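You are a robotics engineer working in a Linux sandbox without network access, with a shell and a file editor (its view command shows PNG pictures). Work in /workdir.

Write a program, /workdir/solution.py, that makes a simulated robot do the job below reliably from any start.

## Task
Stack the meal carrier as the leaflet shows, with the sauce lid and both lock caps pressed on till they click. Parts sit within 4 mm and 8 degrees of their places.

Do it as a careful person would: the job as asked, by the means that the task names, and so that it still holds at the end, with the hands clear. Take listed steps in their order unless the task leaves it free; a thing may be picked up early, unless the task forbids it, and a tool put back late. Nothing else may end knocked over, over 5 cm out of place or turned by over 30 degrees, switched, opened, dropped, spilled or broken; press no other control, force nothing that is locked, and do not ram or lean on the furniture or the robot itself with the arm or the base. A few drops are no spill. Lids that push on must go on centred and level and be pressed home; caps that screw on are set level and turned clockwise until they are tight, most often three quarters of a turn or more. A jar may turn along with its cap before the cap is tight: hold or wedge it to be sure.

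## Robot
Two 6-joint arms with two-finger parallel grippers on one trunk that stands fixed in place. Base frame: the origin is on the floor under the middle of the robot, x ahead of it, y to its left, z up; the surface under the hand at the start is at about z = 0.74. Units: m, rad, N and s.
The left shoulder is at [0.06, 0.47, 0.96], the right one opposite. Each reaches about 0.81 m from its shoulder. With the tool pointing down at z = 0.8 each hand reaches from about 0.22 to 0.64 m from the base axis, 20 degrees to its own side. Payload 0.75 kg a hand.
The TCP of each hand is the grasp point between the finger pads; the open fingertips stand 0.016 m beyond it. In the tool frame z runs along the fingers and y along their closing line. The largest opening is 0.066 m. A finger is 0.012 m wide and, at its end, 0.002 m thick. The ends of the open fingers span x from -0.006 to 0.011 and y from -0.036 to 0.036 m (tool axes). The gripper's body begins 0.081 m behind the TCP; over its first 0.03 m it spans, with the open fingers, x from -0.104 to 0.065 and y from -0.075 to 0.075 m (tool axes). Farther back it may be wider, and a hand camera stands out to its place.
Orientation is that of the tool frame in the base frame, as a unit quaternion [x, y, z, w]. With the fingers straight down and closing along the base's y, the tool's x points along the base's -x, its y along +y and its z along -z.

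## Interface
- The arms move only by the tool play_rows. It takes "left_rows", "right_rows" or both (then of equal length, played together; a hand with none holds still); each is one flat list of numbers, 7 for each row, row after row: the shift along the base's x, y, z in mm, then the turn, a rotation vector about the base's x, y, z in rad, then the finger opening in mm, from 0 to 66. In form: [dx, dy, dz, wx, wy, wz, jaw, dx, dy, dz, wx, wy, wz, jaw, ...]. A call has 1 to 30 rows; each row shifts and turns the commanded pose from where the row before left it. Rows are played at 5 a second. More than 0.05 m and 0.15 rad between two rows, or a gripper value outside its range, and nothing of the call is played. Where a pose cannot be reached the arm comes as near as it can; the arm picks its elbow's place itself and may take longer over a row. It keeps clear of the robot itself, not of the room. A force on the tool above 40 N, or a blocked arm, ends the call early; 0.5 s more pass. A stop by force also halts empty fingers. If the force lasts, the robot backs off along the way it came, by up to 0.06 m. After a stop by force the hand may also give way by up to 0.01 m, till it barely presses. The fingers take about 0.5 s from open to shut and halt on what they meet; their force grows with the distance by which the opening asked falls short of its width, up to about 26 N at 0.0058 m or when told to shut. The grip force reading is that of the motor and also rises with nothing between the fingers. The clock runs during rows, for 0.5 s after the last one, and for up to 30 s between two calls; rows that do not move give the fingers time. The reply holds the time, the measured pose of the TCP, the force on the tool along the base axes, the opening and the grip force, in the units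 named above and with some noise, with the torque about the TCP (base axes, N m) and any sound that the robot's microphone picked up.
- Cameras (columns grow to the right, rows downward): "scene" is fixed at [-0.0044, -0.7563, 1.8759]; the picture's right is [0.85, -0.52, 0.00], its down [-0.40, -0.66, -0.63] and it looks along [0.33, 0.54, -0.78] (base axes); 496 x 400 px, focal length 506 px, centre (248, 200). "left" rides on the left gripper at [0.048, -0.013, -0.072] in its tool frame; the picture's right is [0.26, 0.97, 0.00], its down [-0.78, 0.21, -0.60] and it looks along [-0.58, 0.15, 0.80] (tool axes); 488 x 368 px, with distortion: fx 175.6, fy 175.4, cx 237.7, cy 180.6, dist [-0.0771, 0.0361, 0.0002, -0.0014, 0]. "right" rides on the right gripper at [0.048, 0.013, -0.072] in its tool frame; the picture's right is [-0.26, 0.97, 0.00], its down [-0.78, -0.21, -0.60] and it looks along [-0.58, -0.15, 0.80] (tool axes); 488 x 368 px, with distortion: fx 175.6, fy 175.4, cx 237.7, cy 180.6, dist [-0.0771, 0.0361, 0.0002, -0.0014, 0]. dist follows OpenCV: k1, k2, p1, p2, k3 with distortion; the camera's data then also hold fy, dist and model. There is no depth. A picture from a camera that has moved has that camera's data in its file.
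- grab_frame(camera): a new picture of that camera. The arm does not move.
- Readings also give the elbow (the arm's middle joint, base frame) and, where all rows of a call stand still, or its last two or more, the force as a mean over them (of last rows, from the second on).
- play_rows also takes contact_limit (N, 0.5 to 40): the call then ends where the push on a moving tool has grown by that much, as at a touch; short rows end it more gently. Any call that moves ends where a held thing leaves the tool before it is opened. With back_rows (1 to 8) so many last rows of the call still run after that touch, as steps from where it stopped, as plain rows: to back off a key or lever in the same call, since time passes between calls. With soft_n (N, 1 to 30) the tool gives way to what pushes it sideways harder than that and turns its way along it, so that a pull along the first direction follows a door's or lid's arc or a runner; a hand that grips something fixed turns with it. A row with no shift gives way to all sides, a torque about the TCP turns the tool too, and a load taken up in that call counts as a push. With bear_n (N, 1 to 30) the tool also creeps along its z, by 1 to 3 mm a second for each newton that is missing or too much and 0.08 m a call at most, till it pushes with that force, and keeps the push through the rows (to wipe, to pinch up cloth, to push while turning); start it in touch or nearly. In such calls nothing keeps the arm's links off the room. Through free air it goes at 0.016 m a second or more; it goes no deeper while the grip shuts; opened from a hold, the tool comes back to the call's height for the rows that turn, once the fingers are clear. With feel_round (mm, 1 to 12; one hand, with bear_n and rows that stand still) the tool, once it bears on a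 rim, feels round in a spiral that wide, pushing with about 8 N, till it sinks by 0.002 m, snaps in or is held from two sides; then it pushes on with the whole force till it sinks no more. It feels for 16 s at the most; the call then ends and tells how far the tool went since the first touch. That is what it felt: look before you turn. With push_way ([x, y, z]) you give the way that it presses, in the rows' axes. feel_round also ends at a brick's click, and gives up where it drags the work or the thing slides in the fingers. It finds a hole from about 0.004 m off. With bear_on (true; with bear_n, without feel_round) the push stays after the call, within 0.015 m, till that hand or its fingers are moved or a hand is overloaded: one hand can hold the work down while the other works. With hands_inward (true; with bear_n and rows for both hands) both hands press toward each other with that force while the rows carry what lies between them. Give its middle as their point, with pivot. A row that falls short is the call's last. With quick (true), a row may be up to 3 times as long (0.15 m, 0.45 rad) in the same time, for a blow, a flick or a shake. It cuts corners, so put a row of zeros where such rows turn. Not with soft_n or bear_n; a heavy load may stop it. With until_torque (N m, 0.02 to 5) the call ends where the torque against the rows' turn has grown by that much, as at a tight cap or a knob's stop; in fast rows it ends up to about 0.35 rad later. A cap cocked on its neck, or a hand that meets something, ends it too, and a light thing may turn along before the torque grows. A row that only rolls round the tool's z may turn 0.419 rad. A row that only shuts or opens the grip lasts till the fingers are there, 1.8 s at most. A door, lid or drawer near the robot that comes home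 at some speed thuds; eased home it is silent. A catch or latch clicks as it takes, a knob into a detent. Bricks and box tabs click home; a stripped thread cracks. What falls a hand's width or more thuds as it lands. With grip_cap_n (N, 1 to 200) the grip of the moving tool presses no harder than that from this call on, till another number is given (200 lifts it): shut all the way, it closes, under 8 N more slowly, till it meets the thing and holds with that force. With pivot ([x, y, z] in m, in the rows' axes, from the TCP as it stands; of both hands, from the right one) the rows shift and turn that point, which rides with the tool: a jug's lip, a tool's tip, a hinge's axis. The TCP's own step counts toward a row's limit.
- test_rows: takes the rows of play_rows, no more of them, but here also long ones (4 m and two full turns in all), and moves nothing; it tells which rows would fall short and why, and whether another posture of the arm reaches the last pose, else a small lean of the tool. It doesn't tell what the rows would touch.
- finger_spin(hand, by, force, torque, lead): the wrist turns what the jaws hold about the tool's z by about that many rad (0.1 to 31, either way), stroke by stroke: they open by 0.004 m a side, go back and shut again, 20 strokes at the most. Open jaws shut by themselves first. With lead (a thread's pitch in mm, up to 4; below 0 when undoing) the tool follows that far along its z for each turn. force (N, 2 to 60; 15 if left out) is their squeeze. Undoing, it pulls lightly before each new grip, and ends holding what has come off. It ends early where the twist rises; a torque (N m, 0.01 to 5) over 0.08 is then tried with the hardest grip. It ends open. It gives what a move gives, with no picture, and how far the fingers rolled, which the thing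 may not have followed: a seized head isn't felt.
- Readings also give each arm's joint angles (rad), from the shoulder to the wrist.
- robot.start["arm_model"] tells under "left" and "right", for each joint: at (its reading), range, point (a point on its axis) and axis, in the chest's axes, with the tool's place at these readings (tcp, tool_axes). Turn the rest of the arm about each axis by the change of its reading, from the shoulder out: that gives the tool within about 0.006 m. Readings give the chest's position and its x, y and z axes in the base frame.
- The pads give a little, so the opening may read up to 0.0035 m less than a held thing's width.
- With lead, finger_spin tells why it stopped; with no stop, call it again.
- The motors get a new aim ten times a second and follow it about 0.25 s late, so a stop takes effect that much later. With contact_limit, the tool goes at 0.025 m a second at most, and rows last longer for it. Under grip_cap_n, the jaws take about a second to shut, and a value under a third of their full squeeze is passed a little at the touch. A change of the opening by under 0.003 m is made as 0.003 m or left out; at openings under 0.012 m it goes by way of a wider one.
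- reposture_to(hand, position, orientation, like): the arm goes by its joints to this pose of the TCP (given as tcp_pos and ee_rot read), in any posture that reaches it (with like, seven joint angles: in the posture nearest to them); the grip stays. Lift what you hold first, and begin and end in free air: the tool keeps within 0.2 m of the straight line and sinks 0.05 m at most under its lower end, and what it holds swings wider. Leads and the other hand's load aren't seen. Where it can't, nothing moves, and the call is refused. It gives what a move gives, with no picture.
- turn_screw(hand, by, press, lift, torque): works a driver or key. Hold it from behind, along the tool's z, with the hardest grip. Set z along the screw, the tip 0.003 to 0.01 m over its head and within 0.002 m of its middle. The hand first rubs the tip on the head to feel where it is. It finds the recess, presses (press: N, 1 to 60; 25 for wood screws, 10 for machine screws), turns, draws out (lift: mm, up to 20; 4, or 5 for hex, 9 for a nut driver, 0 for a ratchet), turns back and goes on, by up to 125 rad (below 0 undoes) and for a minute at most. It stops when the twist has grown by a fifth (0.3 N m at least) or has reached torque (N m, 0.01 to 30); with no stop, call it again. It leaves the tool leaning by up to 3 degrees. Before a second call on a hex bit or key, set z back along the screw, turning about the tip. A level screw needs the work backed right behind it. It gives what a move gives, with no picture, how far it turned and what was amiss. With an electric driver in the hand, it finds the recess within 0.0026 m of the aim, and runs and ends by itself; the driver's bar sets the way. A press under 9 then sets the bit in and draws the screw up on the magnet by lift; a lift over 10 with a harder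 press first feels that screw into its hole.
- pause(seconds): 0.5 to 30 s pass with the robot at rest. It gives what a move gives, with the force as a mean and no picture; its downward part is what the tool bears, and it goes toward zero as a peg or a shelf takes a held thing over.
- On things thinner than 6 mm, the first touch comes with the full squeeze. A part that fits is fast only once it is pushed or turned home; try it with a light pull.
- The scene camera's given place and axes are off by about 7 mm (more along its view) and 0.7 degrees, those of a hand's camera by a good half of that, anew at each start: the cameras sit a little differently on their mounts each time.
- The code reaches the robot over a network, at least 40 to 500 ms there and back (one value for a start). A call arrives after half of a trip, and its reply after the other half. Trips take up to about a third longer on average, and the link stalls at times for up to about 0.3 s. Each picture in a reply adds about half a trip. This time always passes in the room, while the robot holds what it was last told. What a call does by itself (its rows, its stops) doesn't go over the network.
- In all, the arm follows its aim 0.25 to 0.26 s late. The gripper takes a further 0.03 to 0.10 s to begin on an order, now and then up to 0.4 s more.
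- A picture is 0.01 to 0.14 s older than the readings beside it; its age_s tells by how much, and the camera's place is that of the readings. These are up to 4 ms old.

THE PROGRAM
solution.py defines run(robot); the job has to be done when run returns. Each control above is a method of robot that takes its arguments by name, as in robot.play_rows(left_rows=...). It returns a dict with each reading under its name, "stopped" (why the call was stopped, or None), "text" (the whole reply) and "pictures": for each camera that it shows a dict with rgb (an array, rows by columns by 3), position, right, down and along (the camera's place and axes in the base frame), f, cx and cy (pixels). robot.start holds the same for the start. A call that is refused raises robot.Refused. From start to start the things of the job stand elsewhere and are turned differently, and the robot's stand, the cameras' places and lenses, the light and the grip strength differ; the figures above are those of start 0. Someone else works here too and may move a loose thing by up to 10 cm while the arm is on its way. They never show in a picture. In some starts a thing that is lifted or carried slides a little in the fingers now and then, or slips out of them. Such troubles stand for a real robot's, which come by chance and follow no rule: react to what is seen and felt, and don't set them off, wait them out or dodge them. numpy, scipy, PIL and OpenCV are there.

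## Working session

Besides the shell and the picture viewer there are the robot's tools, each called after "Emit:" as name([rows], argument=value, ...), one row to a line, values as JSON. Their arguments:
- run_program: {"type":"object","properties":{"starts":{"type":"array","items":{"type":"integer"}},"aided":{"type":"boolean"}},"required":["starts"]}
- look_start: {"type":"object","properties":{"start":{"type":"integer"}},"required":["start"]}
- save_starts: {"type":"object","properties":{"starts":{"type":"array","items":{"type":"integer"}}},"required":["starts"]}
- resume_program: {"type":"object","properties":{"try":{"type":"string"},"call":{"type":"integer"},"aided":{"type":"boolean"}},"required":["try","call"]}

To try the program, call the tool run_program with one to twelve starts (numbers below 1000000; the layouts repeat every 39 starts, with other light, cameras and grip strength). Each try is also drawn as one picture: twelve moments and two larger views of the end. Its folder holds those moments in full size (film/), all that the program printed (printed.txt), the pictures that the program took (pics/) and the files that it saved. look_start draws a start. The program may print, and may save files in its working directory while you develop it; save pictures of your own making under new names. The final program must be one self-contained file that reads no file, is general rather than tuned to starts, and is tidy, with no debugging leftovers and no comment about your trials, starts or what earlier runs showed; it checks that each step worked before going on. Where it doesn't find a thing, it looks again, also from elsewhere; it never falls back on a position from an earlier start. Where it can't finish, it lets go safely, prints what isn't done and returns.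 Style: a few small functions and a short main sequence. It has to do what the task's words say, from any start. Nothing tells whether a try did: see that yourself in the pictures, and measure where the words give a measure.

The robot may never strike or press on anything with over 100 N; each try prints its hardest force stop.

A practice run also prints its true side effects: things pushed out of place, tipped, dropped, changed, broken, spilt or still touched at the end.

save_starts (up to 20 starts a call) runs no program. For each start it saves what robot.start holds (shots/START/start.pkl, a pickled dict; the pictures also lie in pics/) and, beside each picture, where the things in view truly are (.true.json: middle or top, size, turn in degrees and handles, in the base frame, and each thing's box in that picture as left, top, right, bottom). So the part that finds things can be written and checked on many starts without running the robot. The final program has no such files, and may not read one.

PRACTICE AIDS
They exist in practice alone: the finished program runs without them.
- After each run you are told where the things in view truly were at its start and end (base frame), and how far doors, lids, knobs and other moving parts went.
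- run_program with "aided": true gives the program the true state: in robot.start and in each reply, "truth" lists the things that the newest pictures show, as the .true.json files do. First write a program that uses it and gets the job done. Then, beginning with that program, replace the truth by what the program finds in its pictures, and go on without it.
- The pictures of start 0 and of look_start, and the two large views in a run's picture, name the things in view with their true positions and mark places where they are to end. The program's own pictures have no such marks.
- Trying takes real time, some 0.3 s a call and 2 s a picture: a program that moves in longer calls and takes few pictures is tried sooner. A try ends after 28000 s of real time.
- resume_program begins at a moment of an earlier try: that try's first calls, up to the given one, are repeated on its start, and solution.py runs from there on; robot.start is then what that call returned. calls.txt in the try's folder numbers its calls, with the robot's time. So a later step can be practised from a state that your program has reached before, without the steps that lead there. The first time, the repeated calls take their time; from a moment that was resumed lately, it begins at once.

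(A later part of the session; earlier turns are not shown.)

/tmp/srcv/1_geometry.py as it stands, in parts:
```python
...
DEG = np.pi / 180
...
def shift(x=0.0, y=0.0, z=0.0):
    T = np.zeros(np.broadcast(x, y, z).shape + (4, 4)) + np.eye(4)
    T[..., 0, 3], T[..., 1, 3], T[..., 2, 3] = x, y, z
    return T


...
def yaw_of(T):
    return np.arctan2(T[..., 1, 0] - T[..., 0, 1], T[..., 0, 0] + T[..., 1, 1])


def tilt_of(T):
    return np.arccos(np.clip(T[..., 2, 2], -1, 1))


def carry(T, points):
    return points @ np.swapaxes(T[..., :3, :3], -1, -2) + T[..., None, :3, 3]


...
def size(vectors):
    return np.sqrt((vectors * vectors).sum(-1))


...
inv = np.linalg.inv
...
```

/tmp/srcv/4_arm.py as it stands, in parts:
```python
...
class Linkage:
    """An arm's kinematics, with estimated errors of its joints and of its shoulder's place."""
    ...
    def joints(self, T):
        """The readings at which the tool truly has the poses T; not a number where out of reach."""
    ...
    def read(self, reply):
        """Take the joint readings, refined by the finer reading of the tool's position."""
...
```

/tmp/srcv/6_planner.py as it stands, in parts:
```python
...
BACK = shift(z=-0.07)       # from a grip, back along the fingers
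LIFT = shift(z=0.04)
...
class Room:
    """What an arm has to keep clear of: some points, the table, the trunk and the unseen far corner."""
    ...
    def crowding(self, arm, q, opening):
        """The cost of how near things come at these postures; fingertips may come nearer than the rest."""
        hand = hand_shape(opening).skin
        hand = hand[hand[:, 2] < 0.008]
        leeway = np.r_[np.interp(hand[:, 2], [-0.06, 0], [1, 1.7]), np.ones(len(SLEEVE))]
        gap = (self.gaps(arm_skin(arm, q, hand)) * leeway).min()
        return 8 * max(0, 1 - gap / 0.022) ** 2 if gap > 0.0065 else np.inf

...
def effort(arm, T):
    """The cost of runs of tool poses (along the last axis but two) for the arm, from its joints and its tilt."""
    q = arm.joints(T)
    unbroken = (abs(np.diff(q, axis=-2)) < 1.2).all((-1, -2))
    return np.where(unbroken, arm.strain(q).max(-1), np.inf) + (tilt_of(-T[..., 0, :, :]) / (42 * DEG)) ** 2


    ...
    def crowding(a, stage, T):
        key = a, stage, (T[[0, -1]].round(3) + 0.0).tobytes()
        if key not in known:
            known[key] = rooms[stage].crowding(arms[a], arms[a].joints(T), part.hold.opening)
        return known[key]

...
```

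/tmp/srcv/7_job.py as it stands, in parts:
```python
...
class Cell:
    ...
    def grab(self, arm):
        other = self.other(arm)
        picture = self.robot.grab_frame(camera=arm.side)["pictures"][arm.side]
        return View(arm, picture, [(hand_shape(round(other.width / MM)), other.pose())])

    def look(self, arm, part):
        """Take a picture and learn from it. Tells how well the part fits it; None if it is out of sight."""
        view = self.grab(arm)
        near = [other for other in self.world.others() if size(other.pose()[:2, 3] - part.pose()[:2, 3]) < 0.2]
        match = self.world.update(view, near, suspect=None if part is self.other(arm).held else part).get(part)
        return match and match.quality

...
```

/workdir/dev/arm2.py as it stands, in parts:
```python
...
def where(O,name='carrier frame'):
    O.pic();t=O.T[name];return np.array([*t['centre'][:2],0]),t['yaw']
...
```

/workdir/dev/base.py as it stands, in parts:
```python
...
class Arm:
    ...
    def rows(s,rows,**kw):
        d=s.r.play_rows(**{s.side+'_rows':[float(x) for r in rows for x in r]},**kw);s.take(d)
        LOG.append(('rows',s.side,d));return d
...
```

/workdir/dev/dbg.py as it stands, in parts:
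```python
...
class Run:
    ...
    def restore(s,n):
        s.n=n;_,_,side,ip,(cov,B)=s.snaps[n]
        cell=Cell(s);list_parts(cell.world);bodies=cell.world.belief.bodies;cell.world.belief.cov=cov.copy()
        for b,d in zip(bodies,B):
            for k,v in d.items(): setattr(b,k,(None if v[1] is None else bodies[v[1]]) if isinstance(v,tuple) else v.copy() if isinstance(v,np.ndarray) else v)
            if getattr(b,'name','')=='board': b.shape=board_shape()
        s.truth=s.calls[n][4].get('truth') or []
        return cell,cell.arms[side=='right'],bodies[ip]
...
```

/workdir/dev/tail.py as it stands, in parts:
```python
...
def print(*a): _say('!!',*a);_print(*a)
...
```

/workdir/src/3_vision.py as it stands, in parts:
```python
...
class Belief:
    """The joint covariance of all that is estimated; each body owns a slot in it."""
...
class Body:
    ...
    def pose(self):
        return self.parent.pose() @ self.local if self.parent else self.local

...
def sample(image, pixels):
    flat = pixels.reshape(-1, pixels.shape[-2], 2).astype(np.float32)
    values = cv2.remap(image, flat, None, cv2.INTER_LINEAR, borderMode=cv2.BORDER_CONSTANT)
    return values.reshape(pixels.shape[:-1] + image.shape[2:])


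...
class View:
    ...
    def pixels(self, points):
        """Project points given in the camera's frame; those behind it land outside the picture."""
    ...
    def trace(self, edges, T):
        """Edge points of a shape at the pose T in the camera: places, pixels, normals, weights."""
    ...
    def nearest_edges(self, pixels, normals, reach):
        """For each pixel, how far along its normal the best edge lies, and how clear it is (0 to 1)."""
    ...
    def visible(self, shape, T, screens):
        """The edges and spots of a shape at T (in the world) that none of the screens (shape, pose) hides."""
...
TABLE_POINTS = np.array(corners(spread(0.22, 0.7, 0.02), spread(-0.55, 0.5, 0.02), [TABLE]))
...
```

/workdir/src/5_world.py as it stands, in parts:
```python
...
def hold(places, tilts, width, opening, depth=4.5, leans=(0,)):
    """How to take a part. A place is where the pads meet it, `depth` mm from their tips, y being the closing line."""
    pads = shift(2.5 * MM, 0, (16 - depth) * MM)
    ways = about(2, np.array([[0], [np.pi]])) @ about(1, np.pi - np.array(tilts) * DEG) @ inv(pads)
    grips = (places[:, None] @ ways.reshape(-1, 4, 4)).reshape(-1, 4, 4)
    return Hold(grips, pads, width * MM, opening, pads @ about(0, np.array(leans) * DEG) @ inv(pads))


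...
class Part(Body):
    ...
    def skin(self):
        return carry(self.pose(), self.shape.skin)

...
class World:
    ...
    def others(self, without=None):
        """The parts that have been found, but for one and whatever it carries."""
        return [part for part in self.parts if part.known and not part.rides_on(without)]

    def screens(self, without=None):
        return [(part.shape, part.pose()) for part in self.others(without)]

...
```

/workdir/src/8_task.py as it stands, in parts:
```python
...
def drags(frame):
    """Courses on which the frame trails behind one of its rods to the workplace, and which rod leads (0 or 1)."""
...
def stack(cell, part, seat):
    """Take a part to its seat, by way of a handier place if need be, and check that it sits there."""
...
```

View /workdir/v/dbg.png

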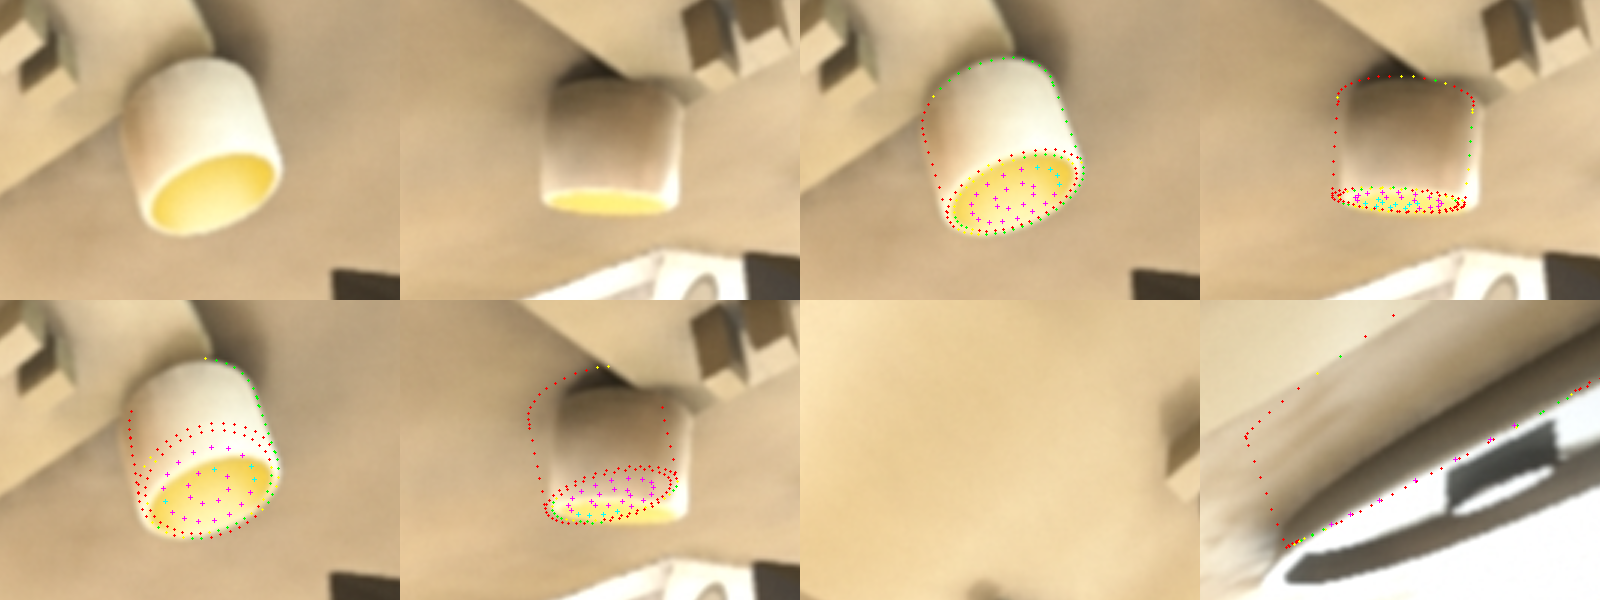

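```bash
cd /workdir; cat > dev/t2.py <<'EOF'
from dbg import *
names=sys.argv[1].split(',')
runs=sorted(glob.glob('/workdir/runs/02[4-6]_start*'))
for name in names:
  allT=[];O={}
  for r in runs:
    try: R=Run(os.path.basename(r))
    except Exception as e: continue
    ns=[]
    for n,e in R.snaps.items():
        if e[4][1][e[3]].get('name')==name and n in R.calls: ns.append(n)
    T=[];qs=[]
    for n in ns[:12:2]:
        try: cell,arm,part=R.restore(n)
        except Exception: continue
        v=cell.grab(arm);cell.grab=lambda a:v;q=cell.look(arm,part)
        if not q or q<.33: continue
        qs.append(q)
        X=part.pose();e,sp=v.visible(part.shape,X,cell.world.screens()+v.screens);rel=inv(v.pose)@X
        table=v.pixels(carry(inv(v.pose),TABLE_POINTS));logs=np.log(v.rgb/np.float32(255)+.04);seen=sample(v.free,table)>.99
        logs=logs-np.median(sample(logs,table)[seen] if seen.sum()>20 else logs[v.free>0],axis=0)
        tones=cv2.transform(logs,np.array([[.3,.5,.2],[1,-1,0],[0,-1,1]]))
        if len(sp)>3: T.append(np.median(sample(tones,v.pixels(carry(rel,sp[:,:3]))),0))
        pts,px,nr,w=v.trace(e,rel);off,cl=v.nearest_edges(px,nr,2.5)
        e2=e.copy();e2[:,:2]*=1+.001/np.maximum(size(e[:,:2]),1e-3)[:,None];e2[:,8]+=np.sign(e[:,8])*.001
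        g=((v.trace(e2,rel)[1]-px)*nr).sum(1)
        for k,o,c,gg in zip(e,off,cl,g):
            if c>.4 and abs(gg)>.5: O.setdefault((round(size(k[:2])*1000,1),round(k[2]*1000,1)) if not k[8] else 'side',[]).append(o/gg)
    if T: print(os.path.basename(r),np.round(qs,2),np.min(T,0).round(2),np.max(T,0).round(2));allT+=T
  print(name,np.mean(allT,0),np.std(allT,0))
  for k,o in O.items(): print(k,len(o),np.percentile(o,[25,50,75]).round(2))
EOF
python dev/t2.py 'sauce tub,sauce lid,lock cap' 2>&1 | cut -c1-130
```

```text
024_start11 [0.62 0.71 0.7  0.81 0.72 0.7 ] [-0.36  0.03 -1.06] [ 0.14  0.08 -0.48]
024_start31 [0.82 0.68 0.66 0.8  0.65 0.68] [-0.48 -0.01 -1.12] [ 0.11  0.08 -0.57]
025_start0 [0.76 0.65 0.67 0.75 0.74 0.85] [-0.6   0.02 -0.98] [ 0.14  0.1  -0.15]
025_start1 [0.7  0.7  0.8  0.82 0.8  0.83] [-0.26  0.05 -1.14] [ 0.3   0.09 -0.96]
025_start11 [0.64 0.72 0.67 0.84 0.81 0.74] [-0.09  0.04 -1.13] [ 0.15  0.06 -0.47]
025_start13 [0.86 0.7  0.73 0.79 0.76 0.86] [-0.35  0.07 -1.2 ] [ 0.19  0.14 -0.95]
025_start27 [0.81 0.67 0.67 0.83 0.76 0.77] [-0.27  0.02 -1.  ] [ 0.1   0.08 -0.36]
025_start3 [0.58 0.66 0.63 0.81 0.73 0.76] [-0.55  0.05 -1.16] [-0.04  0.1  -0.61]
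026_start113 [0.78 0.7  0.71 0.87 0.81 0.78] [-0.27  0.05 -1.02] [-0.03  0.09 -0.93]
026_start114 [0.45 0.43 0.37 0.56 0.7  0.49] [-0.5  -0.11 -1.21] [0.57 0.09 0.12]
026_start82 [0.54 0.6  0.55 0.67 0.79 0.65] [-0.43  0.   -1.15] [ 0.34  0.09 -0.36]
026_start83 [0.55 0.9  0.79 0.83 0.74] [-0.45  0.04 -1.18] [-0.06  0.08 -0.74]
026_start84 [0.69 0.58 0.75 0.76 0.8  0.83] [-0.38  0.05 -1.04] [-0.2   0.07 -0.96]
026_start93 [0.77 0.74 0.7  0.8  0.84 0.83] [-0.52  0.06 -1.25] [-0.17  0.14 -0.99]
026_start95 [0.58 0.63 0.58 0.75 0.64 0.68] [-0.42  0.   -0.87] [ 0.23  0.07 -0.18]
sauce tub [-0.1432  0.0617 -0.9183] [0.2023 0.0325 0.2514]
side 910 [0.11 0.28 0.39]
(np.float64(20.0), np.float64(28.0)) 2924 [-0.27 -0.07  0.12]
(np.float64(20.0), np.float64(0.0)) 1418 [-0.15  0.01  0.22]
(np.float64(18.0), np.float64(28.0)) 2982 [-0.28 -0.04  0.1 ]
024_start11 [0.55 0.47 0.65 0.52 0.54 0.62] [-0.82 -0.64 -0.38] [-0.33 -0.53 -0.29]
024_start31 [0.71 0.57 0.64 0.53 0.65 0.68] [-0.72 -0.73 -0.55] [-0.1  -0.51 -0.17]
025_start0 [0.67 0.72 0.8  0.72 0.73 0.53] [-0.73 -0.67 -0.37] [-0.26 -0.6  -0.3 ]
025_start1 [0.63 0.73 0.75 0.61 0.73 0.75] [-0.53 -0.69 -0.37] [-0.15 -0.62 -0.34]
025_start11 [0.57 0.4  0.68 0.54 0.6  0.67] [-0.8  -0.75 -0.47] [-0.01 -0.6  -0.33]
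025_start13 [0.73 0.76 0.9  0.75 0.73 0.78] [-0.74 -0.67 -0.35] [-0.26 -0.57 -0.31]
025_start27 [0.68 0.7  0.71 0.6  0.64 0.67] [-0.74 -0.64 -0.35] [-0.26 -0.57 -0.29]
025_start3 [0.77 0.75 0.82 0.64 0.76 0.76] [-0.58 -0.72 -0.42] [-0.27 -0.6  -0.33]
026_start113 [0.67 0.78 0.88 0.66 0.71 0.79] [-0.8  -0.66 -0.37] [-0.17 -0.61 -0.29]
026_start114 [0.59 0.66 0.73 0.66 0.62 0.55] [-0.65 -0.66 -0.4 ] [-0.11 -0.52 -0.24]
026_start82 [0.59 0.72 0.65 0.59 0.64 0.57] [-0.48 -0.71 -0.41] [-0.14 -0.55 -0.29]
026_start83 [0.7  0.76 0.79 0.71 0.78 0.69] [-0.81 -0.67 -0.42] [-0.16 -0.6  -0.37]
026_start84 [0.64 0.7  0.69 0.72 0.7  0.57] [-0.71 -0.69 -0.36] [-0.35 -0.62 -0.31]
026_start93 [0.76 0.73 0.72 0.65 0.77 0.73] [-0.46 -0.63 -0.34] [ 0.01 -0.46 -0.19]
026_start95 [0.62 0.69 0.85 0.59 0.58 0.64] [-0.78 -0.68 -0.36] [-0.14 -0.59 -0.29]
sauce lid [-0.4183 -0.6239 -0.3408] [0.2155 0.0513 0.0514]
side 510 [-0.19  0.    0.14]
(np.float64(23.4), np.float64(9.4)) 3382 [-0.15 -0.01  0.11]
(np.float64(23.4), np.float64(0.0)) 1312 [-0.24 -0.04  0.13]
024_start31 [0.55 0.68 0.71 0.41 0.44 0.4 ] [-1.54 -0.06  0.14] [-0.46 -0.01  0.19]
025_start0 [0.73 0.8  0.77 0.78 0.67 0.59] [-1.04 -0.06  0.16] [-0.51 -0.05  0.19]
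025_start1 [0.56 0.66 0.8  0.79 0.71 0.52] [-1.23 -0.06  0.14] [-0.8  -0.04  0.17]
025_start11 [0.61 0.72 0.74 0.73 0.45 0.54] [-0.72 -0.1   0.17] [-0.55 -0.05  0.25]
025_start13 [0.77 0.68 0.66 0.57 0.53 0.63] [-1.27 -0.06  0.13] [-0.91 -0.03  0.18]
025_start27 [0.6  0.78 0.84 0.83 0.7  0.5 ] [-1.05 -0.1   0.16] [-0.   -0.05  0.19]
025_start3 [0.73 0.79 0.83 0.8  0.69 0.55] [-1.41 -0.07  0.12] [-0.17 -0.01  0.18]
026_start113 [0.69 0.76 0.81 0.79 0.64 0.58] [-1.3  -0.05  0.09] [-0.63 -0.03  0.15]
026_start114 [0.58 0.66 0.79 0.8  0.54 0.49] [-0.85 -0.06  0.14] [-0.68 -0.04  0.19]
026_start82 [0.62 0.74 0.79 0.69 0.49 0.41] [-1.2  -0.11  0.16] [-0.24 -0.04  0.26]
026_start83 [0.49 0.58 0.63 0.8  0.8  0.72] [-1.17 -0.06  0.13] [-0.41 -0.04  0.17]
026_start84 [0.72 0.67 0.65 0.52 0.63 0.56] [-1.9  -0.05  0.1 ] [-0.67 -0.01  0.17]
026_start93 [0.68 0.83 0.84 0.84 0.66 0.68] [-0.66 -0.17  0.17] [ 0.3  -0.07  0.25]
026_start95 [0.61 0.73 0.77 0.75 0.59 0.54] [-1.15 -0.05  0.13] [-0.56 -0.04  0.19]
lock cap [-0.9049 -0.056   0.167 ] [0.4162 0.0323 0.0335]
side 563 [-0.43 -0.27 -0.12]
(np.float64(9.7), np.float64(19.0)) 1470 [-0.33 -0.12  0.06]
(np.float64(7.6), np.float64(21.0)) 1503 [-0.21  0.02  0.34]
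(np.float64(9.7), np.float64(0.0)) 1045 [-0.25 -0.07  0.08]
```

```bash
cd /workdir; awk '/STACK handle/{f=1} f' runs/026_start84/log.txt | sed -e 's/ | .*//' | cut -c1-150 | head -62
```

```text
 423  688.9 STACK handle
 423  688.9 pick handle left tilt 15
 426  696.4   look l q0.38 w114 moved [1.3 1.0 0.1] handle err[-2.5 -1.1 0.0] y-0.5 t0/0 true[315 238] foot740
 428  699.1   look l q0.47 w98 moved [0.0 0.1 0.0] handle err[-2.4 -0.9 0.1] y-0.6 t0/0 true[315 238] foot740
 430  701.6   look l q0.45 w86 moved [0.0 0.1 0.0] handle err[-2.4 -0.9 0.1] y-0.5 t0/0 true[315 238] foot740
 431  703.1   home [0.1 -0.5 -0.2] [-0.5 -0.3 0.3]
 432  704.6   width 16.6
 434  706.4   look l q0.58 w43 moved [0.2 -0.8 0.3] handle err[-2.7 -1.8 0.7] y-0.2 t0/0 true[314 239] foot779
 436  711.5   look l q0.49 w41 moved [0.2 0.0 1.7] handle err[-3.5 -3.6 -5.0] y-0.6 t2/1 true[317 12] foot961
 438  716.5   look r q0.48 w164 moved [0.6 0.5 4.8] handle err[-2.8 -2.7 -1.0] y-0.1 t1/1 true[317 11] foot962
 441  719.6   look l q0.48 w43 moved [0.1 -0.4 -0.4] handle err[-3.2 -2.4 -0.9] y0.1 t0/1 true[320 7] foot944
 442  719.6   look r q0.50 w143 moved [0.0 0.0 0.1] handle err[-3.0 -3.4 -0.8] y0.0 t0/1 true[320 8] foot944
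 449  728.1   home [0.8 -0.5 -1.6] [0.0 -0.5 0.0]
 451  732.6   press 2 [-1.4 7.5 -18.8] [2.7 1.2 0.2]
 452  732.6   look l q0.38 w43 moved [-2.2 2.9 1.5] handle err[-4.7 -3.6 -0.7] y-2.3 t0/6 true[321 2] foot936
 453  732.6   look r q0.30 w96 moved [-0.1 -0.1 -0.0] handle err[-4.8 -2.7 -0.7] y-2.3 t0/6 true[321 1] foot936
 455  736.5   look l q0.49 w41 moved [0.5 0.4 -0.2] handle err[-4.3 -3.5 -1.1] y-2.5 t1/5 true[323 8] foot946
 456  736.5   look r q0.39 w146 moved [1.2 -0.0 2.5] handle err[-4.8 -3.6 1.4] y-2.1 t2/5 true[324 8] foot946
 463  745.1   home [0.8 0.1 -0.2] [0.2 0.2 0.1]
 465  749.7   press 2 [0.4 10.4 -20.2] [3.0 1.2 0.4]
 466  749.7   look l q0.24 w41 moved [-0.2 -0.2 -0.0] handle err[-5.1 -5.3 -1.0] y-1.9 t3/13 true[321 -1] foot934
 467  749.7   look r q0.23 w97 moved [-0.0 0.0 -0.0] handle err[-5.2 -5.3 -1.0] y-2.0 t3/13 true[321 -1] foot934
 469  753.3   look l q0.31 w41 moved [0.2 -0.0 -0.0] handle err[-5.6 -5.3 -1.3] y-1.2 t0/13 true[325 9] foot940
 470  753.3   look r q0.30 w132 moved [-0.1 -0.1 -0.0] handle err[-5.7 -5.4 -1.3] y-1.2 t0/13 true[325 9] foot940
 474  758.9   home [0.0 -0.2 -0.8] [-0.5 -0.2 0.1]
 476  763.0   press 2 [0.3 9.0 -19.1] [2.5 1.4 0.3]
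 477  763.0   look l q0.30 w41 moved [-0.3 -0.1 0.0] handle err[-6.0 -6.8 -3.0] y-1.5 t3/19 true[323 2] foot934
 478  763.0   look r q0.25 w100 moved [-0.0 -0.1 -0.0] handle err[-6.0 -6.8 -3.0] y-1.5 t3/19 true[323 2] foot934
 480  766.6   look l q0.28 w41 moved [0.3 0.3 -0.0] handle err[-6.5 -5.5 -3.9] y-2.2 t0/15 true[325 8] foot945
 481  766.6   look r q0.26 w143 moved [-0.1 -0.1 -0.0] handle err[-6.6 -5.5 -3.9] y-2.2 t0/15 true[325 8] foot945
 488  775.2   home [1.2 -0.1 -1.3] [-0.6 -0.7 -0.0]
 490  779.4   press 2 [1.4 5.9 -17.0] [2.0 0.9 -0.3]
 491  779.4   look l q0.14 w41 moved [-0.2 -0.0 -0.1] handle err[-5.6 -7.4 -5.2] y-3.0 t2/20 true[321 5] foot933
 492  779.4   look r q0.21 w105 moved [0.1 -0.0 0.0] handle err[-5.6 -7.5 -5.2] y-3.0 t2/20 true[321 5] foot933
 494  783.7   look l q0.27 w41 moved [0.2 -0.1 0.1] handle err[-6.3 -6.6 -5.4] y-3.1 t0/20 true[322 11] foot948
 495  783.7   look r q0.23 w149 moved [-0.1 -0.1 -0.0] handle err[-6.4 -6.6 -5.4] y-3.1 t0/20 true[322 11] foot949
 502  792.3   home [-1.0 0.0 -1.4] [-0.0 0.0 0.2]
 504  797.1   press 2 [-5.1 2.4 -7.5] [1.3 0.5 -1.3]
 505  797.1   look l q0.26 w41 moved [0.4 0.2 -0.2] handle err[-4.7 -8.2 -5.7] y-0.7 t1/22 true[328 11] foot915
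 506  797.1   look r q0.20 w89 moved [-0.2 -0.2 0.0] handle err[-4.9 -8.4 -5.7] y-0.7 t1/23 true[328 11] foot914
 506  797.1 !! handle: it does not go in
 509  804.8   look l q0.15 w41 moved [-0.5 0.1 0.2] handle err[-4.8 1.9 -4.6] y-1.5 t1/25 true[414 253] foot768
 511  809.7   press 1 [-1.4 0.1 0.7] [0.0 0.2 0.1]
 511  809.7   release
 514  812.6   look l q0.40 w133 moved [12.2 -25.6 -0.0] handle err[-5.2 -2.9 -0.0] y0.2 t0/0 true[425 235] foot740
 514  812.6 find handle
 519  825.5   search handle 0.55 [425 233 740]
 519  825.5 STACK handle
 519  825.5 pick handle left tilt 15
 521  832.5   look l q0.56 w130 moved [-1.5 0.8 0.0] handle err[-1.9 -1.9 0.1] y0.2 t0/0 true[425 235] foot740
 523  835.5   look l q0.58 w97 moved [0.2 0.2 0.0] handle err[-1.7 -1.7 0.1] y0.2 t0/0 true[425 235] foot740
 525  837.9   look l q0.65 w76 moved [-0.0 -0.0 0.0] handle err[-1.7 -1.7 0.1] y0.2 t0/0 true[425 235] foot740
 527  840.4   home [0.1 -0.0 1.4] [-0.1 -0.6 -0.1]
 528  841.9   width 16.2
 530  843.7   look l q0.57 w46 moved [0.8 -0.2 -0.3] handle err[-1.9 -2.7 -0.2] y0.3 t1/0 true[424 237] foot780
 532  849.3   look l q0.51 w41 moved [0.1 0.1 1.0] handle err[-4.0 -3.2 -3.2] y-0.6 t2/1 true[320 14] foot958
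 534  854.2   look r q0.49 w162 moved [0.3 0.1 2.1] handle err[-3.2 -2.5 -0.4] y-0.4 t1/1 true[320 13] foot959
 537  857.4   look l q0.60 w42 moved [-0.9 -0.2 -0.3] handle err[-3.9 -2.5 -0.4] y0.2 t0/0 true[320 8] foot941
 538  857.4   look r q0.46 w126 moved [0.4 -0.1 0.0] handle err[-3.6 -2.5 -0.4] y0.2 t0/0 true[320 8] foot941
 543  863.8   home [-0.1 -0.2 0.4] [-0.4 -0.2 -0.2]
 545  868.0   press 2 [0.2 0.4 -0.4] [0.1 -0.2 0.1]
 546  868.0   look l q0.56 w40 moved [-1.2 0.4 0.4] handle err[-4.5 -2.4 -1.2] y0.3 t1/2 true[319 7] foot915
```

```bash
cd /workdir; cat > dev/t3.py <<'EOF'
from dbg import *
import re
k=0;tot=0
for r in sorted(glob.glob('/workdir/runs/02[5-6]_start*')):
    L=open(r+'/log.txt').read().split('\n');R=Run(os.path.basename(r))
    for a,b in zip(L,L[1:]):
        if ' home ' in b:
            tot+=1
            n0,n1=int(a.split()[0]),int(b.split()[0])
            if n1-n0>=7:
                k+=1
                if k%3: continue
                print(os.path.basename(r),b)
                side='left' if 'left_rows' in R.calls[n1][3] else 'right'
                A=Linkage(Belief(),side);Q=[];P=[]
                for n in range(n1-8,n1+1):
                    e=R.calls[n][4]
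                    if side+'_tcp_pos' in e and side+'_rows' in R.calls[n][3]:
                        A.read(e);Q.append(A.q);P.append(A.pose()[:3,3]);rows=np.reshape(R.calls[n][3][side+'_rows'],(-1,7)).sum(0)
                        if len(Q)>1 and k<16: print('    cmd',rows[:3].round(1),'moved',((P[-1]-P[-2])*1000).round(1),'dq',((Q[-1]-Q[-2])*1000).round(1))
print(k,tot)
EOF
python dev/t3.py
```

```text
025_start0  358  730.4   home [-0.9 0.1 -1.1] [-0.4 0.4 0.0]
    cmd [-0.5  0.8  0.6] moved [-0.4  0.4 -0.2] dq [-0.2  0.2  1.5  7.  -2.4 -5. ]
    cmd [-0.   0.2  0.2] moved [-0.   0.1 -0.1] dq [ 0.1  0.3 -0.2  0.  -0.2  0. ]
    cmd [-0.1  0.   0.1] moved [-1.7 -0.1 -2.3] dq [ -1.3   5.1  -1.   13.8   7.5 -18. ]
    cmd [ 0.4  2.3 15. ] moved [0.5 0.8 0.8] dq [  4.1  -1.7  -0.3 -15.7  -7.2  19. ]
    cmd [ 1.6 -1.7  1.4] moved [ 1.9 -0.7  3.7] dq [-3.6 -7.2  0.5 -0.2  0.3 -5. ]
    cmd [-2.3  0.9 -0.3] moved [0.  0.  0.2] dq [-0.  -0.4  0.   0.   0.1  0. ]
025_start0  467  921.2   home [-0.3 -0.2 -0.5] [0.5 0.3 -0.2]
    cmd [1.1 1.5 0.4] moved [ 1.3  3.  -1.4] dq [  0.4   1.    4.2 -13.7   6.5   7. ]
    cmd [-1.8 -2.1 15.7] moved [-0.4 -1.3 -0.2] dq [-0.8 -0.2  0.3  6.7 -5.6 -1. ]
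    cmd [-1.  -1.   2.1] moved [-0.7 -2.6  4.3] dq [  3.4  -8.4   0.7  -0.3 -11.5   0. ]
    cmd [-1.1  1.1 -0.3] moved [-1.3  0.3  1.7] dq [ 1.9 -5.3  3.2  0.3  0.4  0. ]
    cmd [  2.1  -0.2 -13.9] moved [-1.1  1.3 -0.7] dq [-0.5  1.4 -1.   3.8  9.3 -2. ]
    cmd [ 1.4 -1.  -1.1] moved [ 1.7 -0.5 -1.2] dq [-1.1  2.6  0.4 -4.  -6.4  7. ]
025_start1  424  801.5   home [0.1 -0.1 0.1] [-0.2 -0.2 -0.1]
    cmd [-2.4  0.5 -7.5] moved [-1.8  0.1 -3.6] dq [ 3.1 -0.4 12.3 -0.3 -7.6  4. ]
    cmd [2.4 1.2 0. ] moved [-0.2  0.5  0.1] dq [-0.  -0.4  0.2  0.   2.4  3. ]
    cmd [0.6 0.1 0. ] moved [ 1.8  0.4 -0.2] dq [-3.2 -0.9  2.5 -0.7 -5.1  0. ]
    cmd [-2.4 -1.2  0. ] moved [-0.   0.1 -0.1] dq [-0.1 -0.2  0.7 -0.  -0.2  0. ]
    cmd [-0.3 -0.6  0.1] moved [-0.1  0.1  0. ] dq [ 0.1 -0.5  0.7  0.1 -0.1  0. ]
    cmd [-0.4 -0.5  0.1] moved [-0.8 -0.5  0.1] dq [ 1.8 -0.  -0.2 -0.1 -0.2  0. ]
025_start11  187  364.6   home [-0.2 -0.6 -0.6] [0.1 -0.0 0.1]
    cmd [2.7 1.1 1. ] moved [0.2 1.8 0.2] dq [ -1.2  -0.    3.   15.3 -10.6  -9. ]
    cmd [-0.5 -0.4 -0.1] moved [-1.2 -2.4 -1. ] dq [-2.2  1.3 -0.2 -0.  14.1 -9. ]
    cmd [0.1 2.5 0.6] moved [1.3 1.2 0. ] dq [ 0.3  0.5 -0.1  0.1 -9.2  2. ]
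    cmd [0.  0.5 0.2] moved [ 0.8  0.4 -0.4] dq [-0.4  1.2 -0.5 -0.1 -3.8  2. ]
    cmd [ 0.9  1.7 14.6] moved [-0.8  1.1  3. ] dq [ 4.4 -6.6  0.6 -7.5 -1.2 10. ]
    cmd [ 0.1 -0.4 -0.2] moved [ 0.1 -0.  -0. ] dq [ 0.  -0.6  1.4  0.1 -2.2 -1. ]
025_start13  135  233.9   home [0.3 1.8 2.3] [0.5 -0.4 0.2]
    cmd [0.  1.5 0.3] moved [-0.  -0.2 -0.9] dq [ 1.9  1.2  0.4 -7.1 -1.1  5. ]
    cmd [-0.6  1.   0.2] moved [-0.6  0.9 -0. ] dq [ 1.8  0.4 -0.4  0.3 -2.1  0. ]
    cmd [ 1.5 -0.7  0.1] moved [-0.2  0.1 -0.1] dq [ 0.2 -0.1  0.8  1.  -1.4  0. ]
    cmd [-0.2  0.4  0.2] moved [-0.9  1.2  0.2] dq [ -1.6   0.2   0.5  15.8  -2.7 -14. ]
    cmd [ 0.2 -1.2 -0.4] moved [ 0.3 -0.9 -0.4] dq [ 0.   0.1  0.4 -4.9  1.9  9. ]
    cmd [-0.3  3.3 15.6] moved [-0.1 -1.7 -0.3] dq [ 0.1 -0.  -0.6 -7.   8.   5. ]
025_start13  459  733.0   home [0.6 0.2 0.2] [-0.7 0.3 0.0]
025_start27  178  298.9   home [0.9 -0.6 -1.2] [-0.0 -0.0 0.1]
025_start27  340  529.1   home [0.5 -0.1 0.8] [-0.1 0.1 0.0]
025_start27  464  701.8   home [0.3 -0.4 1.5] [-0.2 0.1 0.2]
025_start3  208  375.8   home [-0.9 -0.1 -0.4] [0.5 0.3 -0.0]
025_start3  508  870.0   home [-1.0 0.4 0.8] [-0.3 0.3 0.2]
026_start103  122  232.2   home [-1.9 -1.1 -0.4] [-0.5 0.7 0.0]
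026_start113  278  500.4   home [-1.3 0.3 0.8] [-0.1 0.2 0.1]
026_start113  433  750.2   home [0.4 -0.9 0.3] [0.1 0.2 0.2]
026_start114  443  785.7   home [0.1 1.0 1.8] [0.5 -0.6 -0.1]
026_start114  628 1048.2   home [1.1 0.1 3.1] [0.1 -0.2 -0.2]
026_start82  209  340.7   home [-0.9 1.4 -0.9] [0.4 -0.0 -0.3]
026_start82  439  685.0   home [0.6 -0.2 1.3] [-0.1 -0.4 -0.1]
026_start83  148  260.8   home [0.3 0.3 -1.4] [-0.2 0.0 0.2]
026_start83  420  693.3   home [-0.1 -0.2 -0.3] [0.7 0.4 -0.2]
026_start83  528  845.8   home [0.0 0.7 -2.0] [-0.2 -0.1 0.1]
026_start84  217  375.2   home [-1.1 -0.2 0.2] [0.2 0.4 0.2]
026_start84  292  487.4   home [-1.9 4.4 0.7] [0.2 -0.4 0.0]
026_start84  449  728.1   home [0.8 -0.5 -1.6] [0.0 -0.5 0.0]
026_start84  502  792.3   home [-1.0 0.0 -1.4] [-0.0 0.0 0.2]
026_start93  170  278.1   home [-0.7 0.1 -1.9] [0.3 -0.1 0.2]
026_start93  418  670.4   home [0.4 0.1 -1.5] [0.0 0.5 -0.2]
026_start95  417  771.5   home [-0.5 -0.8 -1.1] [-0.3 0.3 -0.1]
86 391
```

```bash
cd /workdir; cat > dev/stat.py <<'EOF'
import glob,sys,collections,re
S=collections.defaultdict(list)
for r in sorted(sum((glob.glob('/workdir/runs/%s_start*'%p) for p in sys.argv[1:]),[])):
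    part=None;n=0;held=False
    try: L=open(r+'/log.txt').read().split('\n')
    except OSError: continue
    for l in L:
        w=l.split()
        if len(w)<3: continue
        if w[2]=='STACK': part=' '.join(w[3:]);n=0;held=False
        if w[2]=='pick': held=False;n=0
        if w[2]=='width': held=True
        if w[2]=='home' and held: n+=1
        if w[2] in('release','!!') and n: S[part].append(str(n)+('!' if w[2]=='!!' else ''));n=0
for p,v in S.items(): print('%-11s'%p,' '.join(v))
EOF
python dev/stat.py 025 026
```

```text
blue pot    1 1 1 1 1 1 1 1 2 2 1 1 1 1
divider     1 1 1 1 1 1 1 1 1 1 1 1 2 1
lid         1 1 1 1 1 1 1 1 1 1 1 1 1 2 1 1 1 1 1 1 1 1 1 1 1 1 1 1 1 1 1 1 1 1 1 1 1 1 1
yellow pot  1 1 1 1 1 3 1 1 1 1 1 1 1
sauce tub   1 1 1 1 1 1 1 1 1 1 2 1 1
sauce lid   1 1 1 1 2 1 1 1 1 1 1 1 1
red pot     1 1 1 1 1 1 1 2 1 1 1 1 1
handle      1 1 2 1 2 1 1 1 1 1 1 1 5! 1 1 1
lock cap    1 1 1 1 1 1 1 1 1 1 1 1 1 1 1 1 1 1 1 2 1 1 1 1 1
```

```bash
cd /workdir; cat > dev/t4.py <<'EOF'
from dbg import *
R=Run('026_start88');cell,arm,p=R.restore(78);cell.look(arm,p);world=cell.world;arms=cell.arms
frame=part=[p for p in world.parts if p.name=='frame'][0]
print([(o.name,o.pose()[:2,3].round(3).tolist()) for o in world.others()],yaw_of(frame.pose())/DEG)
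courses,rods=drags(frame);print(len(courses),rods.sum())
grips=part.hold.grips
takes=part.pose()@grips[:,None]@part.hold.leans
takes=np.stack([takes,takes@BACK@shift(z=.035),takes@BACK,LIFT@takes],axis=2)
puts=courses[:,None]@grips[:,None]
puts=np.concatenate([puts,puts[:,:,-1:]@np.array([BACK@shift(z=.035),BACK])],axis=2)
rooms=[Room([o.skin() for o in world.others(w)]) for w in (None,part)]
on_rod=frame.hold.grips[:,0,3]<0
for a in arms:
    e=effort(a,takes).min(-1);p=np.where(rods[:,None]==on_rod,effort(a,puts),np.inf)
    ok=np.isfinite(e);print(a.side,'takes',ok.sum(),'puts',np.isfinite(p).sum(),'both',np.isfinite(p+e).sum())
    for g in np.where(ok)[0]:
        c=p[:,g].argmin()
        print(g,on_rod[g],'tilt %.0f'%(tilt_of(-takes[g,0,0])/DEG),'az %.0f'%(np.arctan2(*takes[g,0,0][1::-1,2])/DEG),'e %.1f'%e[g],'crowd',rooms[0].crowding(a,a.joints(takes[g,0,:3]),part.hold.opening),'puts',np.isfinite(p[:,g]).sum(),'%.1f'%p[c,g],np.isfinite(p[c,g]) and rooms[1].crowding(a,a.joints(puts[c,g]),44))
EOF
python dev/t4.py
```

```text
[('leaflet', [0.839, 0.1]), ('blue pot', [0.346, 0.273]), ('yellow pot', [0.588, 0.284]), ('red pot', [0.47, 0.495]), ('lid', [0.62, 0.445]), ('lid', [0.353, -0.246]), ('lid', [0.58, -0.076]), ('frame', [0.617, 0.095]), ('board', [0.526, -0.248]), ('divider', [0.576, -0.252]), ('handle', [0.327, 0.523]), ('sauce tub', [0.69, -0.127]), ('sauce lid', [0.687, -0.196]), ('lock cap', [0.353, -0.377]), ('lock cap', [0.589, -0.353])] -78.84168755028493
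18 9
left takes 22 puts 27 both 18
5 False tilt 60 az -64 e 4.0 crowd inf puts 9 4.1 0
9 False tilt 60 az -49 e 4.0 crowd inf puts 9 4.0 0
17 False tilt 60 az -19 e 3.7 crowd 0 puts 0 inf False
48 True tilt 45 az -79 e 1.5 crowd 2.396895230263829 puts 0 inf False
49 True tilt 60 az -79 e 2.4 crowd 0 puts 0 inf False
52 True tilt 45 az -64 e 1.4 crowd 2.369278661374739 puts 0 inf False
53 True tilt 60 az -64 e 2.4 crowd 0 puts 0 inf False
56 True tilt 45 az -49 e 1.7 crowd 2.4459051815191826 puts 0 inf False
57 True tilt 60 az -49 e 2.7 crowd 0 puts 0 inf False
60 True tilt 45 az -34 e 2.5 crowd 2.4310913160613103 puts 0 inf False
64 True tilt 45 az -19 e 2.2 crowd 2.3276266299939365 puts 0 inf False
65 True tilt 60 az -19 e 3.5 crowd 0 puts 0 inf False
68 True tilt 45 az -4 e 1.6 crowd 2.423903313976655 puts 0 inf False
69 True tilt 60 az -4 e 2.5 crowd 0 puts 0 inf False
72 True tilt 45 az 11 e 1.4 crowd 2.448932920345651 puts 0 inf False
73 True tilt 60 az 11 e 2.3 crowd 0 puts 0 inf False
76 True tilt 45 az 26 e 1.7 crowd 2.3819568084875185 puts 0 inf False
77 True tilt 60 az 26 e 2.6 crowd 0 puts 0 inf False
80 True tilt 45 az 41 e 3.5 crowd 2.3858919901141196 puts 0 inf False
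81 True tilt 60 az 41 e 4.2 crowd 0 puts 0 inf False
94 True tilt 45 az -94 e 2.2 crowd 2.451027092417904 puts 0 inf False
95 True tilt 60 az -94 e 3.1 crowd 0 puts 0 inf False
right takes 0 puts 0 both 0
```

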